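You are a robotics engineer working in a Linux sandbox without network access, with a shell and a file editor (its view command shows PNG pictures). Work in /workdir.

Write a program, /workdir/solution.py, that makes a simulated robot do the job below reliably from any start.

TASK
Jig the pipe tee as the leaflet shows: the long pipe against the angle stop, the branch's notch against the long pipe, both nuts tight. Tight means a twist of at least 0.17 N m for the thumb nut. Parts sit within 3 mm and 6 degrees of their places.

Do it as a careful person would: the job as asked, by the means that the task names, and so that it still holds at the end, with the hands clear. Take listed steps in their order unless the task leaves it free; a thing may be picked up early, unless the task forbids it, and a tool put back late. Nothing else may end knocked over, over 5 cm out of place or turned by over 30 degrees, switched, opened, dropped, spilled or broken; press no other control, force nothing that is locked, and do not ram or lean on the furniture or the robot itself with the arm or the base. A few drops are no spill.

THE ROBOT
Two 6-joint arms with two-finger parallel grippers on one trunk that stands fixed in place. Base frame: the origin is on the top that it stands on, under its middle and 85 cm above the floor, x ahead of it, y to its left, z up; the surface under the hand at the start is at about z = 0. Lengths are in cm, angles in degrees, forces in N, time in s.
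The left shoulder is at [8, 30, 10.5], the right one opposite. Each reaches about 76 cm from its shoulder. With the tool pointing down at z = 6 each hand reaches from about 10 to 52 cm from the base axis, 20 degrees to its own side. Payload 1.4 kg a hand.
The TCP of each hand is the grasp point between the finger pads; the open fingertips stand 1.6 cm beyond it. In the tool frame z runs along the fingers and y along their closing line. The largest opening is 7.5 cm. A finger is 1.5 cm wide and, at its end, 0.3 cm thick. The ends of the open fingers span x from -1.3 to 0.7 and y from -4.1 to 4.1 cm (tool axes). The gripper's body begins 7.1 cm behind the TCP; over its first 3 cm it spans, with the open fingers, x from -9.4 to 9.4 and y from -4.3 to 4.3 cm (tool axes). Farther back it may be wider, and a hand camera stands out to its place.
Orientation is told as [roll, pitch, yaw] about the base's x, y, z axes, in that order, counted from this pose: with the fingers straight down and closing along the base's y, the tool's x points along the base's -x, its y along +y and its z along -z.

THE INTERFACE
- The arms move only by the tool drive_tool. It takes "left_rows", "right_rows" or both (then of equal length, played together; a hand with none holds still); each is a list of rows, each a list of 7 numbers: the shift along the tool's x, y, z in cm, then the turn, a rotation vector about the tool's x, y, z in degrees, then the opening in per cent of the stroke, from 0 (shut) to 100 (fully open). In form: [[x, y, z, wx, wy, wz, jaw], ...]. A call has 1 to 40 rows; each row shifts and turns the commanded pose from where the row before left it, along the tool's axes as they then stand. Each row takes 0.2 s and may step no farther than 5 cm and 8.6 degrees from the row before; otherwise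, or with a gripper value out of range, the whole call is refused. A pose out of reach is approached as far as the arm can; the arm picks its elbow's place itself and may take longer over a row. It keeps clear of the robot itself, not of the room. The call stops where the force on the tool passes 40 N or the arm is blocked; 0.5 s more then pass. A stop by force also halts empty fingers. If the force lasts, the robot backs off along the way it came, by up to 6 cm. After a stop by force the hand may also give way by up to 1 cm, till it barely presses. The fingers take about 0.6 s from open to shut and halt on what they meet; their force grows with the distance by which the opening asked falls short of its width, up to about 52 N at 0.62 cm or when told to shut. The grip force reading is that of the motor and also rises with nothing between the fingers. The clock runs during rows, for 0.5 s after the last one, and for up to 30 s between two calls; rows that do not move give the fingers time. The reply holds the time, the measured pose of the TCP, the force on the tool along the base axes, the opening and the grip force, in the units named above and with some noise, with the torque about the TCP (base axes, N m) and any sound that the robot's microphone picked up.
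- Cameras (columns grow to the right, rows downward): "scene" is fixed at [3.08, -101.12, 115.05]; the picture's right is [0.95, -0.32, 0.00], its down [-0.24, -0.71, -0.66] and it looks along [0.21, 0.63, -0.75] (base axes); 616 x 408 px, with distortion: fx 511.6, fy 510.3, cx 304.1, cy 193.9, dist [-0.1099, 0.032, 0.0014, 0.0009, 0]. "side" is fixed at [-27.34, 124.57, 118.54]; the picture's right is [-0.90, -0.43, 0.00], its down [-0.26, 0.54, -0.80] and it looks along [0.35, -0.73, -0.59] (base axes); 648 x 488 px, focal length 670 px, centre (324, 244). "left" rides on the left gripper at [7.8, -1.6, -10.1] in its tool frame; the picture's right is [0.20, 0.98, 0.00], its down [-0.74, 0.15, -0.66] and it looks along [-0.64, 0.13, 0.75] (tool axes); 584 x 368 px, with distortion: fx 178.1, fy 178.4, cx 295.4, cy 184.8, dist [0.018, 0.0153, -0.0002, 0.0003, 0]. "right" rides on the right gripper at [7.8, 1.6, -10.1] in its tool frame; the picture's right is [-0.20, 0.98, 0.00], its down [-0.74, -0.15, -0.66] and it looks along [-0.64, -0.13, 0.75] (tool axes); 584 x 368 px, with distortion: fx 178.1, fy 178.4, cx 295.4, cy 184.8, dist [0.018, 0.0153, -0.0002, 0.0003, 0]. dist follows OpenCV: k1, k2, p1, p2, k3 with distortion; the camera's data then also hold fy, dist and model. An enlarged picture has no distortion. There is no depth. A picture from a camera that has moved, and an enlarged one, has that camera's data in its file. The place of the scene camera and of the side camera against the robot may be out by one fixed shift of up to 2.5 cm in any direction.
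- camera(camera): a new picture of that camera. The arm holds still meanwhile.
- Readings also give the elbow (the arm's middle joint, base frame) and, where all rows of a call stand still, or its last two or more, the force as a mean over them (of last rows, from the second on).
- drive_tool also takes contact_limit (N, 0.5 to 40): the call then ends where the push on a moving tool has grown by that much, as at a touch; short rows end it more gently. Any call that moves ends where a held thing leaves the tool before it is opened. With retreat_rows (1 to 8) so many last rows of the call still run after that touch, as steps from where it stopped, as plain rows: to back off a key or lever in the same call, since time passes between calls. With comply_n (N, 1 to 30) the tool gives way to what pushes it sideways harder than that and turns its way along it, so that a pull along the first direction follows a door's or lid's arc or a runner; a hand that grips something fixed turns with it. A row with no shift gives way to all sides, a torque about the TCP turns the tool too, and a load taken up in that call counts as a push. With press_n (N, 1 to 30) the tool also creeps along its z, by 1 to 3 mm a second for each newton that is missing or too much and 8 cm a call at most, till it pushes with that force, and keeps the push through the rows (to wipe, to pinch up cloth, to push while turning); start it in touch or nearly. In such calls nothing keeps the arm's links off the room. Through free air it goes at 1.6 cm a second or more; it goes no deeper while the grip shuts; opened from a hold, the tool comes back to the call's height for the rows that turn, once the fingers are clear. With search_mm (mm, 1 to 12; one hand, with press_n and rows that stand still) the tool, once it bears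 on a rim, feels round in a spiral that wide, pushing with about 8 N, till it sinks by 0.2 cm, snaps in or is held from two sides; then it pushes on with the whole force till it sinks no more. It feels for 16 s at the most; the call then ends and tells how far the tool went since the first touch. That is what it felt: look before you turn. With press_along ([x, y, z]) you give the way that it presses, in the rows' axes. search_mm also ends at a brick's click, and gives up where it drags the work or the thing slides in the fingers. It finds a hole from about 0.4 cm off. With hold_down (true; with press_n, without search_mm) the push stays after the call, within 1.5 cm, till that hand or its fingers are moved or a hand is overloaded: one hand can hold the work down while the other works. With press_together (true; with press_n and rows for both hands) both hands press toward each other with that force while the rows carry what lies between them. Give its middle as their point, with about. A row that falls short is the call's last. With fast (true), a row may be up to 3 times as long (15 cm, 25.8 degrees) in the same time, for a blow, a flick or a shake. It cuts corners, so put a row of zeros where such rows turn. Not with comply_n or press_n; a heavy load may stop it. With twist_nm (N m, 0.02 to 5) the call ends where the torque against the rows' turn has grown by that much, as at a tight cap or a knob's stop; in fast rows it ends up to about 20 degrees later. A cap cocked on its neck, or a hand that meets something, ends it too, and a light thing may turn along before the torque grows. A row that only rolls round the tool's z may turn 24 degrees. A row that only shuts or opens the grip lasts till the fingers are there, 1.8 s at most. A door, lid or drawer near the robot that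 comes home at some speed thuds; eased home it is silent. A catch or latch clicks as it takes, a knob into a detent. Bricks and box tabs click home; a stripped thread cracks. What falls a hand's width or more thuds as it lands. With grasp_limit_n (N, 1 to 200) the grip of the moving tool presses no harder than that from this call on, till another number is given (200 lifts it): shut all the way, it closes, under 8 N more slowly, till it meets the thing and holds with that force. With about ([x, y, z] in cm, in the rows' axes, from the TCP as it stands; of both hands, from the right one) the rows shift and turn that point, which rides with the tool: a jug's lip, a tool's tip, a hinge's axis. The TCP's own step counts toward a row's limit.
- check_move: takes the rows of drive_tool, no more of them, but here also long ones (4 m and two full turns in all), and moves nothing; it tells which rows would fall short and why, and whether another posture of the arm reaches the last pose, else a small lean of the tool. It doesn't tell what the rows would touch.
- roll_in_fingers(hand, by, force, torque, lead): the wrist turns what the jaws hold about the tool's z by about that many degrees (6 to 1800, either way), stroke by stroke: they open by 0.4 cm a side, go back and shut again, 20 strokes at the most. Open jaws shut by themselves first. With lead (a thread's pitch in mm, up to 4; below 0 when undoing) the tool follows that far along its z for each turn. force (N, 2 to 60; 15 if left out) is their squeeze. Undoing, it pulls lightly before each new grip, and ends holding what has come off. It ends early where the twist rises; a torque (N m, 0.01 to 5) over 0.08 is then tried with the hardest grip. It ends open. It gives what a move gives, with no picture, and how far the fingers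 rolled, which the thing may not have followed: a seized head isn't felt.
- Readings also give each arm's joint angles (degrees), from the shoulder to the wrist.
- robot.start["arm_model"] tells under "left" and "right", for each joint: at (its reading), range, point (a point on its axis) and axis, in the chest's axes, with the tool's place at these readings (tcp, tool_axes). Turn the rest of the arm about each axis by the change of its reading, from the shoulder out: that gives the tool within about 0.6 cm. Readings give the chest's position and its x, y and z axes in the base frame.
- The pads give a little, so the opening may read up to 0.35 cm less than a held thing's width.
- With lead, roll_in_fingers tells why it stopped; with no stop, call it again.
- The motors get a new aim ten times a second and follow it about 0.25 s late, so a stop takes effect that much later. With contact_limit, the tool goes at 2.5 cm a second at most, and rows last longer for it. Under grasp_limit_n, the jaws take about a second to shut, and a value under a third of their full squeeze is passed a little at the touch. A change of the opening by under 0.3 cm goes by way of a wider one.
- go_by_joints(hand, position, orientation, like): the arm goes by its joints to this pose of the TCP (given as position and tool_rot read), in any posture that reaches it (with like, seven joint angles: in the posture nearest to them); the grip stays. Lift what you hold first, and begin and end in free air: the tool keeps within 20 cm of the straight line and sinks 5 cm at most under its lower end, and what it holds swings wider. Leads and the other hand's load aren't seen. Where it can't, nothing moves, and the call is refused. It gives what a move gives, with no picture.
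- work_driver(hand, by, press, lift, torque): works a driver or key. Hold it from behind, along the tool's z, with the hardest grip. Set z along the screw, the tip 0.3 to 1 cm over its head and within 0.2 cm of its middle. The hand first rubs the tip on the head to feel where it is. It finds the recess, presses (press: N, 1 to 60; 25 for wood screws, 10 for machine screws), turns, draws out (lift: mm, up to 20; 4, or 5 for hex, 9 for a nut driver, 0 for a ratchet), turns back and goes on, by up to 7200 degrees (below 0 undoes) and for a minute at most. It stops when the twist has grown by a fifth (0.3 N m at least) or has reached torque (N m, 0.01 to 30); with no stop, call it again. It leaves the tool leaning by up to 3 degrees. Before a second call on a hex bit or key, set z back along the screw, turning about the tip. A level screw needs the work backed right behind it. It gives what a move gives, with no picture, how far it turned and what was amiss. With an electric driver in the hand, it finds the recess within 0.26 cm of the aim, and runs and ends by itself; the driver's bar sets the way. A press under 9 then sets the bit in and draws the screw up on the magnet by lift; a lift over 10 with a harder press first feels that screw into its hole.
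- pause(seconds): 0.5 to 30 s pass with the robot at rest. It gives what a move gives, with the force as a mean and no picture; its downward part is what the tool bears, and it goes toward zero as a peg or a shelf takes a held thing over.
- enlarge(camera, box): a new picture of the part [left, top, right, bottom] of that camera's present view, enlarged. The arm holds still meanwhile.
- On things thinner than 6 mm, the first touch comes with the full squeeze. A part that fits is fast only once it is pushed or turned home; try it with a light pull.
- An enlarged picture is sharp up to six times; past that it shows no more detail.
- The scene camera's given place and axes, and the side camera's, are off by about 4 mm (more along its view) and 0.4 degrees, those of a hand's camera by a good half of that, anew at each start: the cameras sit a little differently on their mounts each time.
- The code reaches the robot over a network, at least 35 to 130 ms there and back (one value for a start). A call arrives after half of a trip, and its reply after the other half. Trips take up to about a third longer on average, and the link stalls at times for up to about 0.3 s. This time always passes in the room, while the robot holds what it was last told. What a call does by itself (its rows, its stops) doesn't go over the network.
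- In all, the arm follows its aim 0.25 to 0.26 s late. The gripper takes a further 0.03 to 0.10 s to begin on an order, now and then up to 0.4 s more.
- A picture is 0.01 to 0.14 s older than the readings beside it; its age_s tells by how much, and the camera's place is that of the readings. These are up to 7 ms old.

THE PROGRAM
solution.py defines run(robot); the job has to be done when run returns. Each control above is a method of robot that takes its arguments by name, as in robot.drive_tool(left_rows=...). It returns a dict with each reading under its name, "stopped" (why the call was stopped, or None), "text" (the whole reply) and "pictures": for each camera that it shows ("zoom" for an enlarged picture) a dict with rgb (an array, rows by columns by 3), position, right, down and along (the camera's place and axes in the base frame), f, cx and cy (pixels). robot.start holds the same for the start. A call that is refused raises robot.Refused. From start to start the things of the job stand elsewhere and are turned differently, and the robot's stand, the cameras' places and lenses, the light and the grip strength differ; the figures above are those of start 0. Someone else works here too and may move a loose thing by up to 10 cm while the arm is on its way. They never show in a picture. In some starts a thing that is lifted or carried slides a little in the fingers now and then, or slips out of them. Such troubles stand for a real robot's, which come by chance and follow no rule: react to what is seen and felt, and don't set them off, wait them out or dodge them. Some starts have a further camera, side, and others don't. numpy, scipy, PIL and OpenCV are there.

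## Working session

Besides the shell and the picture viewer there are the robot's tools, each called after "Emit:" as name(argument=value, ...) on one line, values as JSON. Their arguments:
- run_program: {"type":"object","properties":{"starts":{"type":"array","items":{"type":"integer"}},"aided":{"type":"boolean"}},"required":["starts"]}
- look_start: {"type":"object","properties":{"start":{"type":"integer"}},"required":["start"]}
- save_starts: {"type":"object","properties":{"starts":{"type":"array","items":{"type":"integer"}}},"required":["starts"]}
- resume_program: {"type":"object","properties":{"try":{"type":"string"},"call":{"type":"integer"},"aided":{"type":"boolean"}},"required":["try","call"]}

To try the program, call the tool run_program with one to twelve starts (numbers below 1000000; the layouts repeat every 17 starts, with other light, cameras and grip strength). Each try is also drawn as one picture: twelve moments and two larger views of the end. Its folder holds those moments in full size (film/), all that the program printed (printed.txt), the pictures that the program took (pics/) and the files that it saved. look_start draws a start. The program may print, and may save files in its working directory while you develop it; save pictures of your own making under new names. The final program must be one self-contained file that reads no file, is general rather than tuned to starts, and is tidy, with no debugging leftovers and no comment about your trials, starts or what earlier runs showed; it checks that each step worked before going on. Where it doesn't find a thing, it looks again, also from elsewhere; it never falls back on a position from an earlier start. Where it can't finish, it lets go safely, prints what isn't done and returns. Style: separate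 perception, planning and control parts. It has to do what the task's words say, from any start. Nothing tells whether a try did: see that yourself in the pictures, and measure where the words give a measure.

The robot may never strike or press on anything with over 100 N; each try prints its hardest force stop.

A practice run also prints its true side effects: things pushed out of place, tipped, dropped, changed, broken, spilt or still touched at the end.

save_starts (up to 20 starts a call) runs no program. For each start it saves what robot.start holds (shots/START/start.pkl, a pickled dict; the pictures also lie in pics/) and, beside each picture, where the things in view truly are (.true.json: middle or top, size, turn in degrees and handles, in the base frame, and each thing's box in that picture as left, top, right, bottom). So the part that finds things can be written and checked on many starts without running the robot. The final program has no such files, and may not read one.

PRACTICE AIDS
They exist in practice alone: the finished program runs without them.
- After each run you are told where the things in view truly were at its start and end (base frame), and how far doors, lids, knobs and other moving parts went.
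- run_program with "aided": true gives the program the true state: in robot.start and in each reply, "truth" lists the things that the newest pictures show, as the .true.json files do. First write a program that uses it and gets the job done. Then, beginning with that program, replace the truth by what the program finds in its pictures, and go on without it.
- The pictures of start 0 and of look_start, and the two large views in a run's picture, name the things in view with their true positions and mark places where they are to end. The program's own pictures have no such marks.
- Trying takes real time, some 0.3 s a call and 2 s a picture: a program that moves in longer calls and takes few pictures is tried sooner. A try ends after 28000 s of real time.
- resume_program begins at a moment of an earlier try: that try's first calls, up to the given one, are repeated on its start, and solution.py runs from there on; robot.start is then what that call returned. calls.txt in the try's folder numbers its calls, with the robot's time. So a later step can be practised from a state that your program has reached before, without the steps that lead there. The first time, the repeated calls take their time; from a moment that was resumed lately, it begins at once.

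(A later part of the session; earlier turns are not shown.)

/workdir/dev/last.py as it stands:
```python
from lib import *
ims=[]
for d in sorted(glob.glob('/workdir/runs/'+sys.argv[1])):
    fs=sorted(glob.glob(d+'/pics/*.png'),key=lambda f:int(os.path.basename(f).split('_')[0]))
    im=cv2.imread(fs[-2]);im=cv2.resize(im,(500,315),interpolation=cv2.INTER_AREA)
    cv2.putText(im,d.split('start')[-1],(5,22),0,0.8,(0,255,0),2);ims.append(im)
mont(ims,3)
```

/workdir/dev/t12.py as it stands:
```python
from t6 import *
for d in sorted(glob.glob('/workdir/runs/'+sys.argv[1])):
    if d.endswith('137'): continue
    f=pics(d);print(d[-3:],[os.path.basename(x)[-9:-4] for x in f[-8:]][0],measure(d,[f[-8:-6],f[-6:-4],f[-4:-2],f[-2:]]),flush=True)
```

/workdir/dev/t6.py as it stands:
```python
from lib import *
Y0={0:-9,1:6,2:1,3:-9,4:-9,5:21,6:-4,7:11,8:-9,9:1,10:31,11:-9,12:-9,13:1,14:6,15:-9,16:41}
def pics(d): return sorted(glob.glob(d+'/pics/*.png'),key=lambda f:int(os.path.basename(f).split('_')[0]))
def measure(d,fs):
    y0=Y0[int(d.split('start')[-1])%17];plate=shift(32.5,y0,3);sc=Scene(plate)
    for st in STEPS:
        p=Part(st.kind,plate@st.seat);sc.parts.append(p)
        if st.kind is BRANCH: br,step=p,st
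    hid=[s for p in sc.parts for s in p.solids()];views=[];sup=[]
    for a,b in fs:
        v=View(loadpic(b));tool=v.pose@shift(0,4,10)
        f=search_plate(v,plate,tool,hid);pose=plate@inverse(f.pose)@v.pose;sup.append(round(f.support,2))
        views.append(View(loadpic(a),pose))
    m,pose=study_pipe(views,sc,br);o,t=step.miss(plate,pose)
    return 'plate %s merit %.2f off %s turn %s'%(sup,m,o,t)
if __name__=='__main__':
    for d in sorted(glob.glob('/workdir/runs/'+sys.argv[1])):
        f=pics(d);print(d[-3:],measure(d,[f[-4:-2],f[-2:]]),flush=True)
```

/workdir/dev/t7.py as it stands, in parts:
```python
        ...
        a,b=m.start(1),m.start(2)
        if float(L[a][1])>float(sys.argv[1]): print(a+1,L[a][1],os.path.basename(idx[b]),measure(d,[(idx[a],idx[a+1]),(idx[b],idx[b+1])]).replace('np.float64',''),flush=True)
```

Emit:
run_program(starts=[141,142,143,144,145,146,147,148,149,150])

```text
start 141: the program ran to its end; ended at 1388 s after 667 calls; force stops 0; side effects: none; picture: runs/038_start141/film.png
truly, at the start (base frame, cm): vee block middle [38.3, 55.7, 3.0], turned -86.0 degrees; vee block middle [32.4, 63.8, 2.1], turned 4.0 degrees; vee block middle [26.3, 54.9, 3.0], turned -86.0 degrees; angle stop middle [19.9, 54.4, 4.4], turned -86.0 degrees; locking pin middle [21.8, 61.1, 2.8], turned -178.0 degrees; locking pin middle [19.3, 34.2, 2.8], turned 65.0 degrees; long pipe middle [33.8, -3.1, 3.3], turned -93.0 degrees; notched branch pipe middle [39.3, -12.9, 3.3], turned -93.0 degrees; bridge clamp middle [19.9, -9.1, 1.8], turned -144.0 degrees; thumb nut middle [26.1, 47.2, 2.9], turned 73.0 degrees; thumb nut middle [19.9, 44.5, 2.9], turned -169.0 degrees; gas nozzle middle [51.3, -32.8, 2.7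], turned -30.0 degrees; steel test strip middle [28.0, -34.0, 0.3], turned -87.0 degrees; emergency stop knob middle [9.0, 83.4, 8.2], slid to 0.0 (shut 0.0, open 0.7); pipe board middle [33.6, -8.2, 1.2], turned -93.0 degrees; steel test strip middle [27.5, -50.0, 0.3], turned -95.0 degrees
truly, at the end (base frame, cm): vee block middle [37.5, 8.5, 3.9], turned 180.0 degrees; vee block middle [30.0, 21.0, 3.9], turned -90.0 degrees; vee block middle [37.5, 28.5, 3.9], turned 180.0 degrees; angle stop middle [37.5, 33.2, 5.3], turned 0.0 degrees; locking pin middle [35.0, 33.5, 4.4], turned -34.0 degrees; locking pin middle [40.0, 33.5, 4.4], turned 79.0 degrees; long pipe middle [37.5, 18.8, 6.5], turned 0.0 degrees; notched branch pipe middle [30.7, 21.0, 6.6], turned -90.0 degrees; bridge clamp middle [37.5, 13.6, 8.2], turned 0.0 degrees; thumb nut middle [40.0, 13.5, 10.0], turned 61.0 degrees; thumb nut middle [35.0, 13.5, 10.1], turned 73.0 degrees; steel test strip middle [27.5, -50.0, 0.3], turned -95.0 degrees; steel test strip middle [28.0, -34.0, 0.3], turned -87.0 degrees; tooling board middle [30.1, 50.6, 1.1], turned -86.0 degrees; emergency stop knob middle [9.0, 83.4, 8.2], slid to 0.0 (shut 0.0, open 0.7); torch trigger middle [43.9, -63.5, 5.3], slid to -0.0 (shut 0.0, open 0.3)
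truly, parts that move: emergency stop knob slides from 0 (shut) to 7 (open) mm: 0 at the start, 0 to 0 on the way, 0 at the end; axis far button slides from 0 (shut) to 4 (open) mm: -0 at the start, -0 to -0 on the way, -0 at the end; torch trigger slides from 0 (shut) to 3 (open) mm: -0 at the start, -0 to -0 on the way, -0 at the end; axis carriage slides from 0 (shut) to 1300 (open) mm: 0 at the start, 0 to 0 on the way, 0 at the end
The tee is jigged and both nuts are tight.

start 142: the program ran to its end; ended at 2378 s after 1072 calls; force stops 0; side effects: none; picture: runs/038_start142/film.png
truly, at the start (base frame, cm): vee block middle [41.0, 31.0, 3.0], turned -90.0 degrees; vee block middle [35.0, 31.0, 3.0], turned -90.0 degrees; vee block middle [27.5, 42.3, 1.4], turned 176.0 degrees; angle stop middle [22.6, 31.0, 4.4], turned -90.0 degrees; locking pin middle [41.0, 20.5, 3.2], turned -90.0 degrees; locking pin middle [36.8, 38.2, 2.8], turned 179.0 degrees; long pipe middle [26.2, -30.3, 3.3], turned -94.0 degrees; notched branch pipe middle [31.5, -40.1, 3.3], turned -94.0 degrees; bridge clamp middle [19.4, -45.2, 1.8], turned -124.0 degrees; thumb nut middle [32.6, 24.0, 2.9], turned 69.0 degrees; thumb nut middle [29.8, 19.0, 2.9], turned 23.0 degrees; tooling board middle [32.5, 26.5, 1.1], turned -90.0 degrees; pipe board middle [25.9, -35.3, 1.2], turned -94.0 degrees; hollow metal block middle [59.2, -15.9, 5.6], turned -90.0 degrees; steel base plate middle [59.4, -15.8, 0.4], turned -90.0 degrees; fixture plate middle [32.5, -4.0, 5.3], turned -90.0 degrees
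truly, at the end (base frame, cm): vee block middle [37.5, -16.5, 3.9], turned 0.0 degrees; vee block middle [37.5, 3.5, 3.9], turned 0.0 degrees; vee block middle [30.0, -4.0, 3.9], turned -90.0 degrees; angle stop middle [37.5, 8.2, 5.3], turned 0.0 degrees; locking pin middle [40.0, 8.5, 4.4], turned -94.0 degrees; locking pin middle [35.0, 8.5, 4.4], turned -79.0 degrees; long pipe middle [37.5, -6.2, 6.5], turned 0.0 degrees; notched branch pipe middle [30.7, -4.0, 6.6], turned -90.0 degrees; bridge clamp middle [37.6, -11.4, 8.2], turned -1.0 degrees; thumb nut middle [40.0, -11.5, 10.0], turned -173.0 degrees; thumb nut middle [35.0, -11.5, 10.1], turned 97.0 degrees; emergency stop knob middle [9.0, 58.4, 8.2], slid to 0.0 (shut 0.0, open 0.7); axis far button middle [3.5, 66.2, 6.0], slid to -0.0 (shut 0.0, open 0.4); axis home button middle [3.5, 71.2, 6.0], slid to -0.0 (shut 0.0, open 0.4); pipe board middle [25.9, -35.3, 1.2], turned -94.0 degrees; steel test strip middle [28.0, -59.0, 0.3], turned -87.0 degrees
truly, parts that move: emergency stop knob slides from 0 (shut) to 7 (open) mm: 0 at the start, 0 to 0 on the way, 0 at the end; axis far button slides from 0 (shut) to 4 (open) mm: -0 at the start, -0 to -0 on the way, -0 at the end; axis home button slides from 0 (shut) to 4 (open) mm: -0 at the start, -0 to -0 on the way, -0 at the end; axis carriage slides from 0 (shut) to 1300 (open) mm: 0 at the start, 0 to 0 on the way, 0 at the end
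While setting the angle stop: the angle stop is not where it was.
While setting the long pipe: the long pipe seems to be out of reach.
While setting the long pipe: the long pipe had to be pushed to a better place.
While setting the long pipe: the long pipe had to be pushed to a better place.
While setting the long pipe: the long pipe had to be pushed to a better place.
While setting the long pipe: the long pipe had to be pushed to a better place.
While setting the long pipe: the long pipe had to be pushed to a better place.
While setting the bridge clamp: the bridge clamp met something on its way down.
The tee is jigged and both nuts are tight.

start 143: the program ran to its end; ended at 1493 s after 727 calls; force stops 0; side effects: none; picture: runs/038_start143/film.png
truly, at the start (base frame, cm): vee block middle [35.6, 49.3, 3.0], turned -89.0 degrees; vee block middle [29.6, 49.1, 3.0], turned -89.0 degrees; vee block middle [23.6, 49.0, 3.0], turned -89.0 degrees; angle stop middle [17.2, 48.9, 4.4], turned -89.0 degrees; locking pin middle [39.7, 29.4, 2.8], turned 61.0 degrees; locking pin middle [18.0, 18.4, 2.8], turned -57.0 degrees; long pipe middle [32.8, -15.0, 3.3], turned -89.0 degrees; notched branch pipe middle [39.0, -24.3, 3.3], turned -89.0 degrees; bridge clamp middle [26.3, -32.5, 1.3], turned 75.0 degrees; thumb nut middle [23.8, 38.5, 2.9], turned -89.0 degrees; thumb nut middle [19.3, 39.0, 2.9], turned -172.0 degrees; pipe board middle [33.0, -20.1, 1.2], turned -89.0 degrees; tooling board middle [27.2, 44.6, 1.1], turned -89.0 degrees; gas nozzle middle [51.3, -42.8, 2.7], turned -30.0 degrees; emergency stop knob middle [9.0, 73.4, 8.2], slid to 0.0 (shut 0.0, open 0.7); steel test strip middle [28.0, -44.0, 0.3], turned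 -87.0 degrees
truly, at the end (base frame, cm): vee block middle [37.5, -1.5, 3.9], turned 180.0 degrees; vee block middle [37.5, 18.5, 3.9], turned 180.0 degrees; vee block middle [30.0, 11.0, 3.9], turned 90.0 degrees; angle stop middle [37.5, 23.2, 5.3], turned 0.0 degrees; locking pin middle [40.0, 23.5, 4.4], turned 60.0 degrees; locking pin middle [35.0, 23.5, 4.4], turned 71.0 degrees; long pipe middle [37.5, 8.8, 6.6], turned 0.0 degrees; notched branch pipe middle [30.6, 11.0, 6.6], turned -90.0 degrees; bridge clamp middle [37.6, 3.6, 8.2], turned 180.0 degrees; thumb nut middle [35.0, 3.5, 10.1], turned -169.0 degrees; thumb nut middle [40.0, 3.5, 10.0], turned -169.0 degrees; tooling board middle [27.2, 44.6, 1.1], turned -89.0 degrees; emergency stop knob middle [9.0, 73.4, 8.2], slid to 0.0 (shut 0.0, open 0.7); steel test strip middle [28.0, -44.0, 0.3], turned -87.0 degrees; steel test strip middle [27.5, -60.0, 0.3], turned -95.0 degrees; axis far button middle [3.5, 81.2, 6.0], slid to -0.0 (shut 0.0, open 0.4)
truly, parts that move: emergency stop knob slides from 0 (shut) to 7 (open) mm: 0 at the start, 0 to 0 on the way, 0 at the end; axis far button slides from 0 (shut) to 4 (open) mm: -0 at the start, -0 to -0 on the way, -0 at the end
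While setting the first locking pin: the locking pin has slipped out of the fingers.
The tee is jigged and both nuts are tight.

start 144: the program ran to its end; ended at 1820 s after 841 calls; force stops 0; side effects: none; picture: runs/038_start144/film.png
truly, at the start (base frame, cm): vee block middle [37.7, 36.4, 1.4], turned 172.0 degrees; vee block middle [35.0, 26.0, 3.0], turned -90.0 degrees; vee block middle [27.2, 33.6, 2.1], turned -177.0 degrees; angle stop middle [22.6, 26.0, 4.4], turned -90.0 degrees; locking pin middle [34.3, 10.2, 2.8], turned 8.0 degrees; locking pin middle [19.3, 9.3, 2.8], turned -154.0 degrees; long pipe middle [34.0, -33.7, 3.3], turned -88.0 degrees; notched branch pipe middle [40.2, -43.0, 3.3], turned -88.0 degrees; bridge clamp middle [20.7, -42.8, 1.8], turned 36.0 degrees; thumb nut middle [31.0, 18.1, 2.9], turned -158.0 degrees; thumb nut middle [23.1, 17.4, 2.9], turned -139.0 degrees; pipe board middle [34.2, -38.8, 1.2], turned -88.0 degrees; tooling board middle [32.5, 21.5, 1.1], turned -90.0 degrees; hollow metal block middle [59.2, -20.9, 5.6], turned -90.0 degrees; fixture plate middle [32.5, -9.0, 5.3], turned -90.0 degrees; steel base plate middle [59.4, -20.8, 0.4], turned -90.0 degrees
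truly, at the end (base frame, cm): vee block middle [30.0, -9.0, 3.9], turned 90.0 degrees; vee block middle [37.5, -1.5, 3.9], turned 0.0 degrees; vee block middle [37.5, -21.5, 3.9], turned 0.0 degrees; angle stop middle [37.5, 3.2, 5.3], turned 0.0 degrees; locking pin middle [40.0, 3.5, 4.4], turned 36.0 degrees; locking pin middle [35.0, 3.6, 4.4], turned 79.0 degrees; long pipe middle [37.5, -11.2, 6.5], turned 0.0 degrees; notched branch pipe middle [30.7, -9.0, 6.6], turned -90.0 degrees; bridge clamp middle [37.6, -16.4, 8.2], turned 180.0 degrees; thumb nut middle [40.0, -16.5, 10.0], turned 42.0 degrees; thumb nut middle [35.0, -16.5, 10.1], turned -125.0 degrees; emergency stop knob middle [9.0, 53.4, 8.2], slid to 0.0 (shut 0.0, open 0.7); axis far button middle [3.5, 61.2, 6.0], slid to -0.0 (shut 0.0, open 0.4); axis home button middle [3.5, 66.2, 6.0], slid to -0.0 (shut 0.0, open 0.4); steel test strip middle [28.0, -64.0, 0.3], turned -87.0 degrees; pipe board middle [34.2, -38.8, 1.2], turned -88.0 degrees
truly, parts that move: axis carriage slides from 0 (shut) to 1300 (open) mm: 0 at the start, 0 to 0 on the way, 0 at the end; emergency stop knob slides from 0 (shut) to 7 (open) mm: 0 at the start, 0 to 0 on the way, 0 at the end; axis far button slides from 0 (shut) to 4 (open) mm: -0 at the start, -0 to -0 on the way, -0 at the end; axis home button slides from 0 (shut) to 4 (open) mm: -0 at the start, -0 to -0 on the way, -0 at the end
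While setting the long pipe: the long pipe has slipped out of the fingers.
While setting the first thumb nut: the thumb nut has slipped out of the fingers.
While setting the first thumb nut: the thumb nut is not where it was.
The tee is jigged and both nuts are tight.

start 145: the program ran to its end; ended at 1408 s after 698 calls; force stops 0; side effects: none; picture: runs/038_start145/film.png
truly, at the start (base frame, cm): vee block middle [36.4, 35.0, 3.0], turned -84.0 degrees; vee block middle [39.3, 43.9, 2.1], turned -2.0 degrees; vee block middle [19.3, 42.7, 2.1], turned -180.0 degrees; angle stop middle [18.1, 33.2, 4.4], turned -84.0 degrees; locking pin middle [31.4, 24.1, 3.2], turned -154.0 degrees; locking pin middle [29.6, 43.0, 2.8], turned -62.0 degrees; long pipe middle [34.7, -26.3, 3.3], turned -100.0 degrees; notched branch pipe middle [38.9, -36.6, 3.3], turned -100.0 degrees; bridge clamp middle [20.2, -32.5, 1.8], turned 19.0 degrees; thumb nut middle [26.6, 24.2, 2.9], turned 50.0 degrees; thumb nut middle [19.6, 22.8, 2.9], turned -84.0 degrees; pipe board middle [33.9, -31.3, 1.2], turned -100.0 degrees; emergency stop knob middle [9.0, 63.4, 8.2], slid to 0.0 (shut 0.0, open 0.7); tooling board middle [28.4, 29.7, 1.1], turned -84.0 degrees; axis far button middle [3.5, 71.2, 6.0], slid to -0.0 (shut 0.0, open 0.4); gas nozzle middle [51.3, -52.8, 2.7], turned -30.0 degrees
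truly, at the end (base frame, cm): vee block middle [37.5, 8.5, 3.9], turned 0.0 degrees; vee block middle [37.5, -11.5, 3.9], turned 0.0 degrees; vee block middle [30.0, 1.0, 3.9], turned 90.0 degrees; angle stop middle [37.5, 13.2, 5.3], turned 0.0 degrees; locking pin middle [40.0, 13.5, 4.4], turned -141.0 degrees; locking pin middle [35.0, 13.5, 4.4], turned 72.0 degrees; long pipe middle [37.5, -1.2, 6.5], turned 0.0 degrees; notched branch pipe middle [30.6, 1.0, 6.6], turned -90.0 degrees; bridge clamp middle [37.5, -6.4, 8.2], turned 180.0 degrees; thumb nut middle [35.0, -6.5, 10.1], turned 4.0 degrees; thumb nut middle [40.0, -6.5, 10.0], turned -40.0 degrees; emergency stop knob middle [9.0, 63.4, 8.2], slid to 0.0 (shut 0.0, open 0.7); steel test strip middle [28.0, -54.0, 0.3], turned -87.0 degrees; axis far button middle [3.5, 71.2, 6.0], slid to -0.0 (shut 0.0, open 0.4); tooling board middle [28.4, 29.7, 1.1], turned -84.0 degrees; axis home button middle [3.5, 76.2, 6.0], slid to -0.0 (shut 0.0, open 0.4)
truly, parts that move: emergency stop knob slides from 0 (shut) to 7 (open) mm: 0 at the start, 0 to 0 on the way, 0 at the end; axis far button slides from 0 (shut) to 4 (open) mm: -0 at the start, -0 to -0 on the way, -0 at the end; axis home button slides from 0 (shut) to 4 (open) mm: -0 at the start, -0 to -0 on the way, -0 at the end; axis carriage slides from 0 (shut) to 1300 (open) mm: 0 at the start, 0 to 0 on the way, 0 at the end
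The tee is jigged and both nuts are tight.

start 146: the program ran to its end; ended at 1299 s after 651 calls; force stops 0; side effects: none; picture: runs/038_start146/film.png
truly, at the start (base frame, cm): vee block middle [38.9, 73.0, 3.0], turned -72.0 degrees; vee block middle [33.2, 71.2, 3.0], turned -72.0 degrees; vee block middle [27.5, 69.3, 3.0], turned -72.0 degrees; angle stop middle [21.4, 67.4, 4.4], turned -72.0 degrees; locking pin middle [30.6, 54.0, 2.8], turned 118.0 degrees; locking pin middle [38.7, 48.8, 2.8], turned -178.0 degrees; long pipe middle [23.9, 5.8, 3.3], turned -79.0 degrees; notched branch pipe middle [31.5, -2.4, 3.3], turned -79.0 degrees; bridge clamp middle [18.6, -10.0, 1.8], turned 101.0 degrees; thumb nut middle [34.4, 64.2, 2.9], turned -43.0 degrees; thumb nut middle [25.0, 57.5, 2.9], turned -72.0 degrees; gas nozzle middle [51.3, -22.8, 2.7], turned -30.0 degrees; steel test strip middle [28.0, -24.0, 0.3], turned -87.0 degrees; steel test strip middle [27.5, -40.0, 0.3], turned -95.0 degrees; welding torch middle [54.9, -43.3, 2.7], turned -30.0 degrees; torch trigger middle [43.9, -53.5, 5.3], slid to -0.0 (shut 0.0, open 0.3)
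truly, at the end (base frame, cm): vee block middle [30.0, 31.0, 3.9], turned 90.0 degrees; vee block middle [37.5, 18.5, 3.9], turned 180.0 degrees; vee block middle [37.5, 38.5, 3.9], turned 180.0 degrees; angle stop middle [37.5, 43.2, 5.3], turned 0.0 degrees; locking pin middle [35.0, 43.5, 4.4], turned -94.0 degrees; locking pin middle [40.0, 43.5, 4.4], turned -149.0 degrees; long pipe middle [37.5, 28.8, 6.6], turned 0.0 degrees; notched branch pipe middle [30.7, 31.0, 6.6], turned -90.0 degrees; bridge clamp middle [37.5, 23.6, 8.2], turned 180.0 degrees; thumb nut middle [40.0, 23.5, 10.0], turned -3.0 degrees; thumb nut middle [35.0, 23.5, 10.1], turned -117.0 degrees; steel test strip middle [27.5, -40.0, 0.3], turned -95.0 degrees; steel test strip middle [28.0, -24.0, 0.3], turned -87.0 degrees; fixture plate middle [32.5, 31.0, 5.3], turned -90.0 degrees; tooling board middle [32.2, 66.1, 1.1], turned -72.0 degrees; torch trigger middle [43.9, -53.5, 5.3], slid to -0.0 (shut 0.0, open 0.3)
truly, parts that move: torch trigger slides from 0 (shut) to 3 (open) mm: -0 at the start, -0 to -0 on the way, -0 at the end; emergency stop knob slides from 0 (shut) to 7 (open) mm: 0 at the start, 0 to 0 on the way, 0 at the end; axis far button slides from 0 (shut) to 4 (open) mm: -0 at the start, -0 to -0 on the way, -0 at the end; axis carriage slides from 0 (shut) to 1300 (open) mm: 0 at the start, 0 to 0 on the way, 0 at the end
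The tee is jigged and both nuts are tight.

start 147: the program ran to its end; ended at 1296 s after 630 calls; force stops 0; side effects: none; picture: runs/038_start147/film.png
truly, at the start (base frame, cm): vee block middle [37.2, 29.1, 3.0], turned -82.0 degrees; vee block middle [31.3, 28.2, 3.0], turned -82.0 degrees; vee block middle [25.3, 27.4, 3.0], turned -82.0 degrees; angle stop middle [19.0, 26.4, 4.4], turned -82.0 degrees; locking pin middle [22.7, 11.5, 2.8], turned 23.0 degrees; locking pin middle [32.8, 17.9, 3.2], turned -82.0 degrees; long pipe middle [33.3, -34.7, 3.3], turned -89.0 degrees; notched branch pipe middle [39.3, -44.2, 3.3], turned -89.0 degrees; bridge clamp middle [39.4, -27.4, 1.0], turned 21.0 degrees; thumb nut middle [27.8, 20.2, 2.9], turned -34.0 degrees; thumb nut middle [22.0, 20.2, 2.9], turned 87.0 degrees; pipe board middle [33.4, -39.8, 1.2], turned -89.0 degrees; tooling board middle [29.4, 23.4, 1.1], turned -82.0 degrees; hollow metal block middle [59.2, -20.9, 5.6], turned -90.0 degrees; fixture plate middle [32.5, -9.0, 5.3], turned -90.0 degrees; steel base plate middle [59.4, -20.8, 0.4], turned -90.0 degrees
truly, at the end (base frame, cm): vee block middle [30.0, -9.0, 3.9], turned 90.0 degrees; vee block middle [37.5, -21.5, 3.9], turned 0.0 degrees; vee block middle [37.5, -1.5, 3.9], turned 0.0 degrees; angle stop middle [37.5, 3.2, 5.3], turned 0.0 degrees; locking pin middle [40.0, 3.5, 4.4], turned -169.0 degrees; locking pin middle [35.0, 3.5, 4.4], turned 118.0 degrees; long pipe middle [37.5, -11.2, 6.5], turned 0.0 degrees; notched branch pipe middle [30.6, -9.0, 6.6], turned -90.0 degrees; bridge clamp middle [37.5, -16.4, 8.2], turned 0.0 degrees; thumb nut middle [35.0, -16.5, 10.1],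 turned 10.0 degrees; thumb nut middle [40.0, -16.5, 10.0], turned -174.0 degrees; pipe board middle [33.4, -39.8, 1.2], turned -89.0 degrees; steel test strip middle [28.0, -64.0, 0.3], turned -87.0 degrees; tooling board middle [29.4, 23.4, 1.1], turned -82.0 degrees; steel test strip middle [27.5, -80.0, 0.3], turned -95.0 degrees
truly, parts that move: axis carriage slides from 0 (shut) to 1300 (open) mm: 0 at the start, 0 to 0 on the way, 0 at the end; emergency stop knob slides from 0 (shut) to 7 (open) mm: 0 at the start, 0 to 0 on the way, 0 at the end; axis far button slides from 0 (shut) to 4 (open) mm: -0 at the start, -0 to -0 on the way, -0 at the end; axis home button slides from 0 (shut) to 4 (open) mm: -0 at the start, -0 to -0 on the way, -0 at the end
While setting the vee block behind the studs: the vee block has slipped out of the fingers.
The tee is jigged and both nuts are tight.

start 148: the program ran to its end; ended at 1527 s after 746 calls; force stops 0; side effects: none; picture: runs/038_start148/film.png
truly, at the start (base frame, cm): vee block middle [36.0, 26.5, 3.0], turned -94.0 degrees; vee block middle [30.0, 26.9, 3.0], turned -94.0 degrees; vee block middle [20.9, 10.1, 2.1], turned 158.0 degrees; angle stop middle [18.6, 25.9, 4.4], turned 77.0 degrees; locking pin middle [36.3, 9.5, 2.8], turned -87.0 degrees; locking pin middle [25.8, 11.3, 2.8], turned 76.0 degrees; long pipe middle [30.3, -34.7, 3.3], turned -106.0 degrees; notched branch pipe middle [33.4, -45.4, 3.3], turned -106.0 degrees; bridge clamp middle [32.8, -26.5, 1.1], turned -17.0 degrees; thumb nut middle [25.3, 17.5, 2.9], turned 13.0 degrees; thumb nut middle [18.0, 18.7, 2.9], turned 89.0 degrees; tooling board middle [27.2, 22.6, 1.1], turned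 -94.0 degrees; pipe board middle [28.9, -39.6, 1.2], turned -106.0 degrees; hollow metal block middle [59.2, -20.9, 5.6], turned -90.0 degrees; fixture plate middle [32.5, -9.0, 5.3], turned -90.0 degrees; steel base plate middle [59.4, -20.8, 0.4], turned -90.0 degrees
truly, at the end (base frame, cm): vee block middle [37.5, -21.5, 3.9], turned 180.0 degrees; vee block middle [30.0, -9.0, 3.9], turned -90.0 degrees; vee block middle [37.5, -1.5, 3.9], turned 180.0 degrees; angle stop middle [37.5, 3.2, 5.3], turned 0.0 degrees; locking pin middle [40.0, 3.5, 4.4], turned -87.0 degrees; locking pin middle [35.0, 3.5, 4.4], turned 138.0 degrees; long pipe middle [37.5, -11.2, 6.6], turned 0.0 degrees; notched branch pipe middle [30.6, -9.0, 6.6], turned -90.0 degrees; bridge clamp middle [37.6, -16.4, 8.2], turned 0.0 degrees; thumb nut middle [35.0, -16.5, 10.1], turned 99.0 degrees; thumb nut middle [40.0, -16.5, 10.0], turned 57.0 degrees; emergency stop knob middle [9.0, 53.4, 8.2], slid to 0.0 (shut 0.0, open 0.7); axis far button middle [3.5, 61.2, 6.0], slid to -0.0 (shut 0.0, open 0.4); axis home button middle [3.5, 66.2, 6.0], slid to -0.0 (shut 0.0, open 0.4); pipe board middle [28.9, -39.6, 1.2], turned -106.0 degrees; steel test strip middle [28.0, -64.0, 0.3], turned -87.0 degrees
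truly, parts that move: axis carriage slides from 0 (shut) to 1300 (open) mm: 0 at the start, 0 to 0 on the way, 0 at the end; emergency stop knob slides from 0 (shut) to 7 (open) mm: 0 at the start, 0 to 0 on the way, 0 at the end; axis far button slides from 0 (shut) to 4 (open) mm: -0 at the start, -0 to -0 on the way, -0 at the end; axis home button slides from 0 (shut) to 4 (open) mm: -0 at the start, -0 to -0 on the way, -0 at the end
While setting the bridge clamp: the bridge clamp has slipped out of the fingers.
The tee is jigged and both nuts are tight.

start 149: the program ran to its end; ended at 1632 s after 765 calls; force stops 0; side effects: none; picture: runs/038_start149/film.png
truly, at the start (base frame, cm): vee block middle [34.2, 43.6, 2.1], turned 4.0 degrees; vee block middle [35.0, 36.0, 3.0], turned -90.0 degrees; vee block middle [29.0, 36.0, 3.0], turned -90.0 degrees; angle stop middle [22.6, 36.0, 4.4], turned -90.0 degrees; locking pin middle [32.7, 20.5, 2.8], turned 154.0 degrees; locking pin middle [28.3, 18.5, 2.8], turned -94.0 degrees; long pipe middle [33.0, -24.0, 3.3], turned -89.0 degrees; notched branch pipe middle [39.2, -33.3, 3.3], turned -89.0 degrees; bridge clamp middle [23.8, -41.6, 1.0], turned -160.0 degrees; thumb nut middle [33.2, 28.9, 2.9], turned -127.0 degrees; thumb nut middle [28.0, 26.9, 2.9], turned 115.0 degrees; pipe board middle [33.2, -29.0, 1.2], turned -89.0 degrees; tooling board middle [32.5, 31.5, 1.1], turned -90.0 degrees; gas nozzle middle [51.3, -52.8, 2.7], turned -30.0 degrees; hollow metal block middle [59.2, -10.9, 5.6], turned -90.0 degrees; steel test strip middle [28.0, -54.0, 0.3], turned -87.0 degrees
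truly, at the end (base frame, cm): vee block middle [30.0, 1.0, 3.9], turned -90.0 degrees; vee block middle [37.5, 8.5, 3.9], turned 180.0 degrees; vee block middle [37.5, -11.5, 3.9], turned 180.0 degrees; angle stop middle [37.5, 13.2, 5.3], turned 0.0 degrees; locking pin middle [35.0, 13.5, 4.4], turned 18.0 degrees; locking pin middle [40.0, 13.5, 4.4], turned 116.0 degrees; long pipe middle [37.5, -1.2, 6.6], turned 0.0 degrees; notched branch pipe middle [30.6, 1.0, 6.6], turned -90.0 degrees; bridge clamp middle [37.5, -6.4, 8.2], turned 180.0 degrees; thumb nut middle [40.0, -6.5, 10.0], turned -4.0 degrees; thumb nut middle [35.0, -6.5, 10.1], turned 47.0 degrees; emergency stop knob middle [9.0, 63.4, 8.2], slid to 0.0 (shut 0.0, open 0.7); axis far button middle [3.5, 71.2, 6.0], slid to -0.0 (shut 0.0, open 0.4); steel test strip middle [28.0, -54.0, 0.3], turned -87.0 degrees; axis home button middle [3.5, 76.2, 6.0], slid to -0.0 (shut 0.0, open 0.4); tooling board middle [32.5, 31.5, 1.1], turned -90.0 degrees
truly, parts that move: emergency stop knob slides from 0 (shut) to 7 (open) mm: 0 at the start, 0 to 0 on the way, 0 at the end; axis far button slides from 0 (shut) to 4 (open) mm: -0 at the start, -0 to -0 on the way, -0 at the end; axis home button slides from 0 (shut) to 4 (open) mm: -0 at the start, -0 to -0 on the way, -0 at the end
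While checking the joint at the end: the branch does not lie straight.
The tee is jigged and both nuts are tight.

start 150: the program ran to its end; ended at 1421 s after 710 calls; force stops 0; side effects: none; picture: runs/038_start150/film.png
truly, at the start (base frame, cm): vee block middle [41.0, 41.0, 3.0], turned -90.0 degrees; vee block middle [35.0, 41.0, 3.0], turned -90.0 degrees; vee block middle [29.0, 41.0, 3.0], turned -90.0 degrees; angle stop middle [22.6, 41.0, 4.4], turned -90.0 degrees; locking pin middle [34.6, 24.2, 2.8], turned -68.0 degrees; locking pin middle [18.4, 30.6, 2.8], turned -57.0 degrees; long pipe middle [29.2, -19.0, 3.3], turned -90.0 degrees; notched branch pipe middle [35.1, -28.5, 3.3], turned -90.0 degrees; bridge clamp middle [30.9, -35.2, 1.0], turned 180.0 degrees; thumb nut middle [27.3, 28.9, 2.9], turned -41.0 degrees; thumb nut middle [23.0, 30.5, 2.9], turned -90.0 degrees; tooling board middle [32.5, 36.5, 1.1], turned -90.0 degrees; pipe board middle [29.2, -24.1, 1.2], turned -90.0 degrees; gas nozzle middle [51.3, -47.8, 2.7], turned -30.0 degrees; steel test strip middle [28.0, -49.0, 0.3], turned -87.0 degrees; fixture plate middle [32.5, 6.0, 5.3], turned -90.0 degrees
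truly, at the end (base frame, cm): vee block middle [30.0, 6.0, 3.9], turned 90.0 degrees; vee block middle [37.5, 13.5, 3.9], turned 180.0 degrees; vee block middle [37.5, -6.5, 3.9], turned 180.0 degrees; angle stop middle [37.5, 18.2, 5.3], turned 0.0 degrees; locking pin middle [40.0, 18.5, 4.4], turned -23.0 degrees; locking pin middle [35.0, 18.5, 4.4], turned 79.0 degrees; long pipe middle [37.5, 3.8, 6.5], turned 0.0 degrees; notched branch pipe middle [30.7, 6.0, 6.6], turned -90.0 degrees; bridge clamp middle [37.5, -1.4, 8.2], turned 180.0 degrees; thumb nut middle [35.0, -1.5, 10.1], turned 32.0 degrees; thumb nut middle [40.0, -1.5, 10.0], turned 74.0 degrees; emergency stop knob middle [9.0, 68.4, 8.2], slid to 0.0 (shut 0.0, open 0.7); steel test strip middle [28.0, -49.0, 0.3], turned -87.0 degrees; axis far button middle [3.5, 76.2, 6.0], slid to -0.0 (shut 0.0, open 0.4); steel test strip middle [27.5, -65.0, 0.3], turned -95.0 degrees; tooling board middle [32.5, 36.5, 1.1], turned -90.0 degrees
truly, parts that move: emergency stop knob slides from 0 (shut) to 7 (open) mm: 0 at the start, 0 to 0 on the way, 0 at the end; axis far button slides from 0 (shut) to 4 (open) mm: -0 at the start, -0 to -0 on the way, -0 at the end
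The tee is jigged and both nuts are tight.
```

```bash
cd /workdir/dev; (timeout 300 python t12.py '038_start14[1-5]' > /tmp/a.txt 2>&1 &); timeout 300 python t12.py '038_start14[6-9]' > /tmp/b.txt 2>&1; timeout 100 python t12.py '038_start150' >> /tmp/b.txt; sleep 5; cat /tmp/a.txt /tmp/b.txt | sed 's/np.float64//g'; python last.py '038*'; cmp ../solution.py ../versions/v3.py && echo same
```

```text
141 _zoom plate [(0.71), (0.86), (0.65), (0.82)] merit 0.53 off [-0.01 -0.02  0.07] turn [-0.08 -0.36 -0.44]
142 _zoom plate [(0.59), (0.66), (0.77), (0.72)] merit 0.62 off [-0.02  0.    0.02] turn [0.07 0.13 1.84]
143 _zoom plate [(0.79), (0.86), (0.86), (0.71)] merit 0.64 off [-0.09  0.    0.05] turn [-0.07  0.08 -1.95]
144 _zoom plate [(0.62), (0.64), (0.82), (0.79)] merit 0.51 off [-0.01  0.01  0.04] turn [0.41 0.06 1.52]
145 _zoom plate [(0.72), (0.77), (0.74), (0.77)] merit 0.54 off [-0.08  0.03 -0.  ] turn [-0.07  0.18 -1.45]
146 _zoom plate [(0.63), (0.8), (0.66), (0.79)] merit 0.57 off [ 0.   -0.    0.08] turn [ 0.7   0.38 -1.25]
147 _zoom plate [(0.83), (0.75), (0.84), (0.78)] merit 0.62 off [-0.06 -0.02  0.07] turn [0.55 0.44 2.62]
148 _zoom plate [(0.74), (0.88), (0.79), (0.75)] merit 0.66 off [-0.08  0.01 -0.04] turn [ 0.16  0.42 -3.11]
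149 _zoom plate [(0.67), (0.84), (0.72), (0.74)] merit 0.61 off [-0.11  0.03  0.04] turn [ 0.24  0.18 -0.47]
150 _zoom plate [(0.85), (0.82), (0.94), (0.9)] merit 0.62 off [-0.05  0.01  0.04] turn [-0.28  0.21 -1.26]
same
```

View /workdir/dev/a.png

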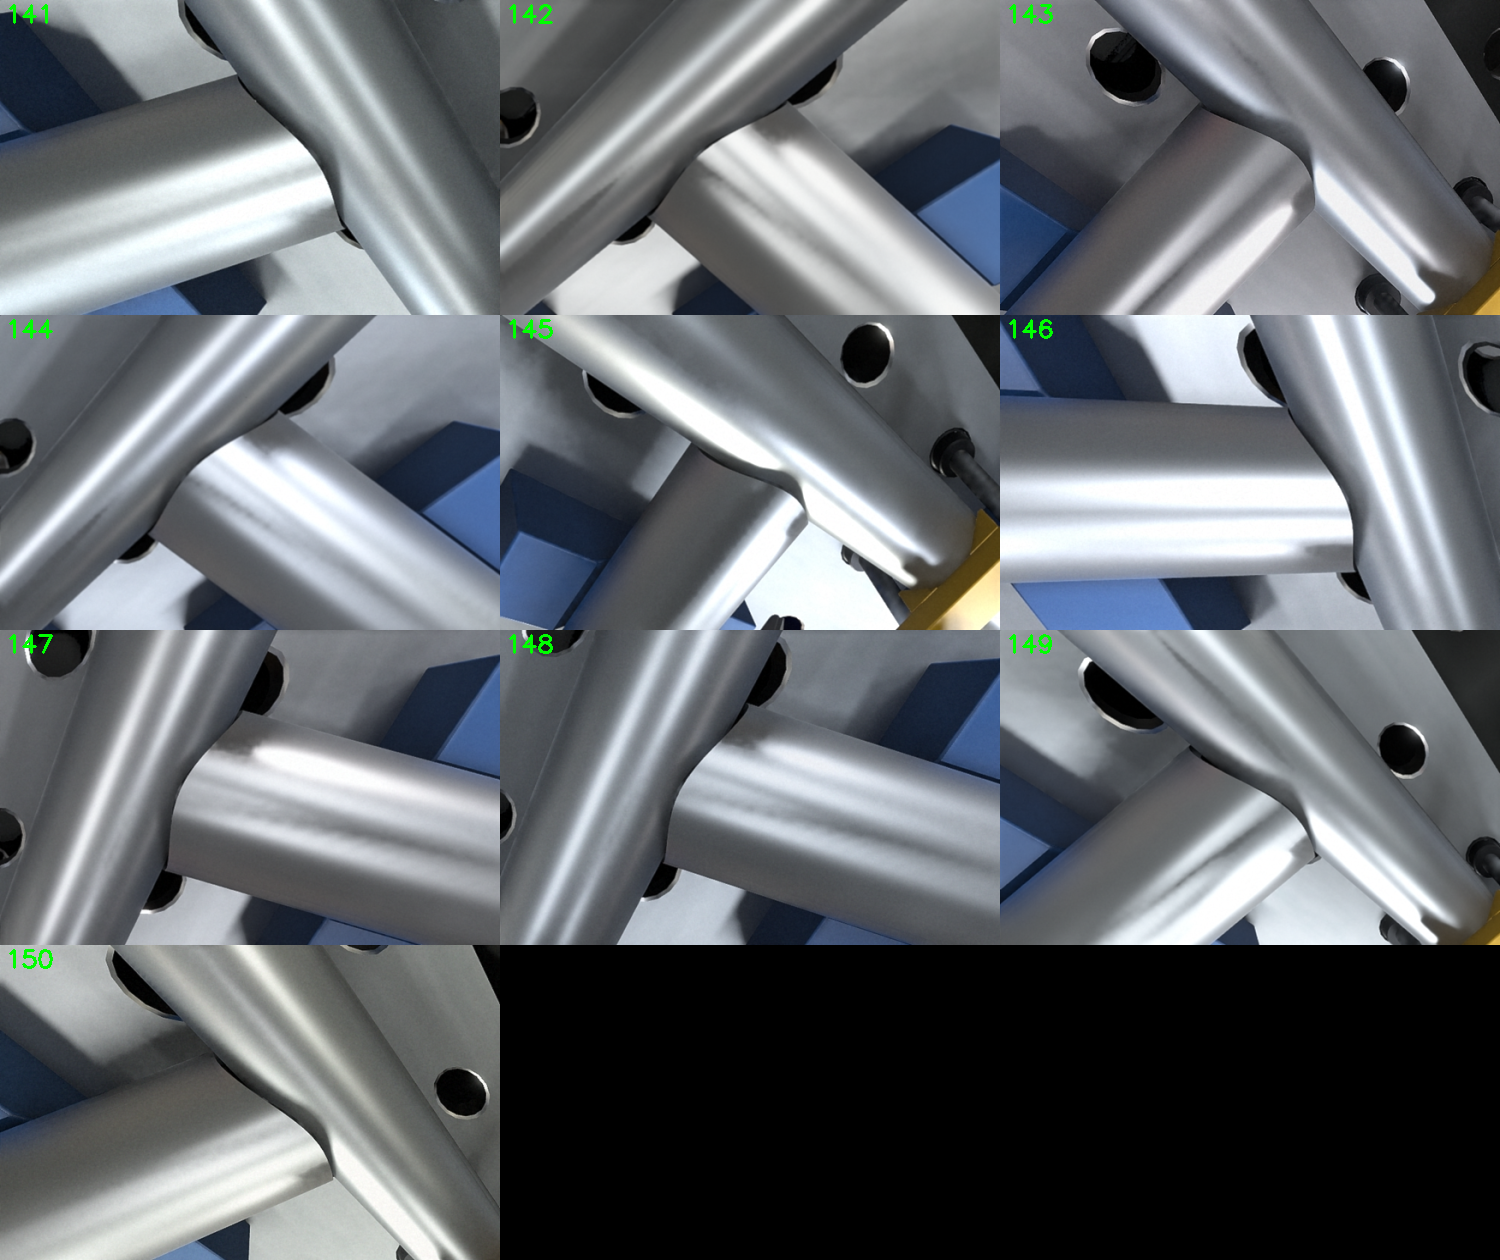

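View /workdir/runs/038_start149/film.png

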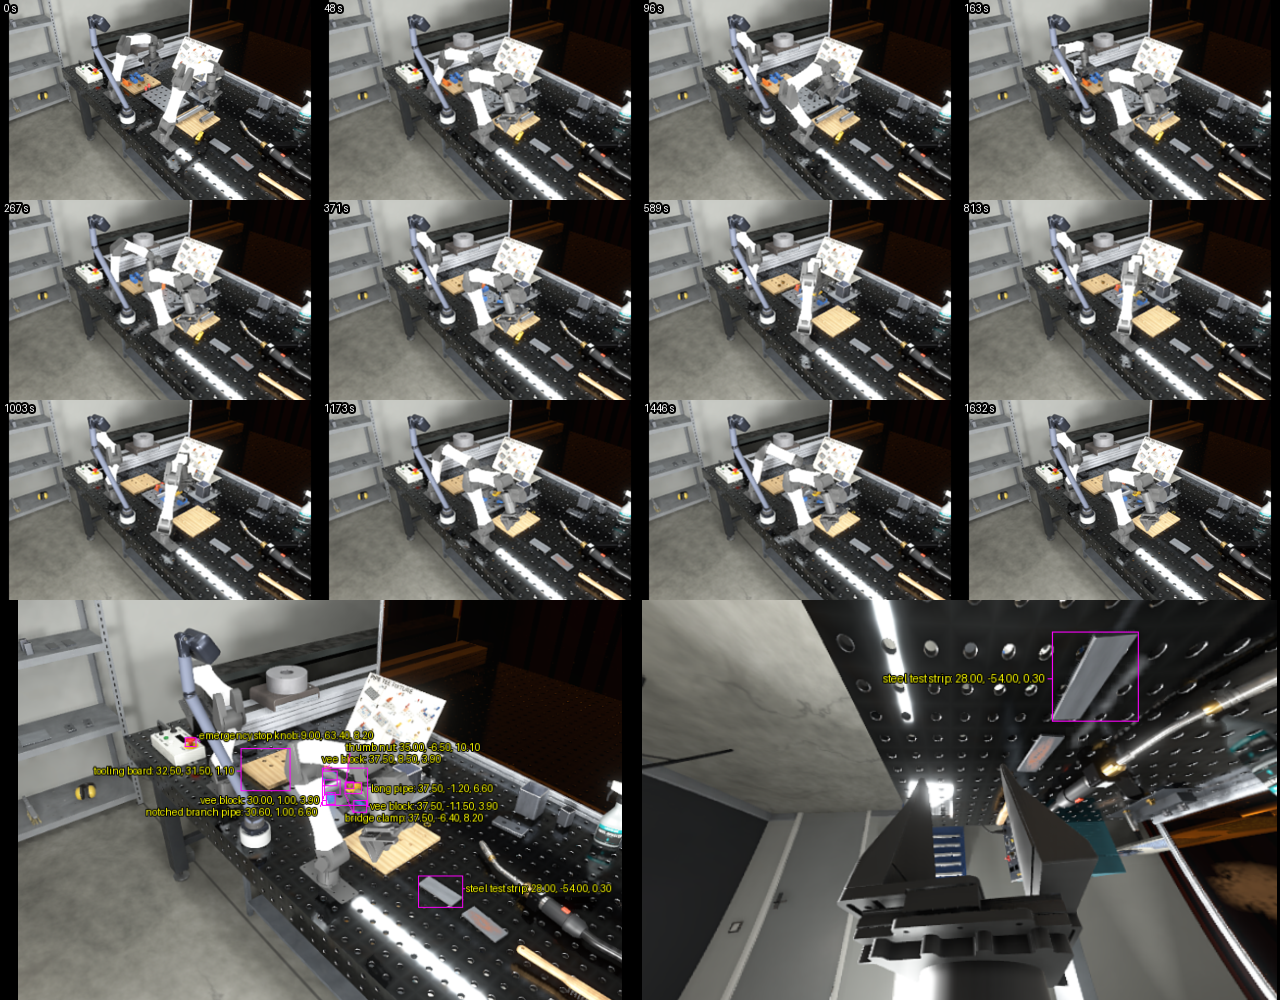

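```bash
cd /workdir; cmp solution.py runs/038_start150/solution.py && echo "identical to the tested file"; grep -n "^import\|^from" solution.py; grep -n -i "truth\|trial\|debug\|todo\|workdir\|earlier run" solution.py; grep -n "print(" solution.py
```

```text
identical to the tested file
7:import collections
8:import copy
9:import functools
10:import itertools
12:import cv2
13:import numpy as np
14:from scipy import linalg, ndimage
15:from scipy.spatial import ConvexHull
16:from scipy.spatial.transform import Rotation
2844:                print(f"While {name}: {trouble}.")
2854:                print(f"While drawing back the {arm.hand} arm: {trouble}.")
2860:    print(f"Giving up. Not done: {', '.join(undone)}." if undone else "The tee is jigged and both nuts are tight.")
```

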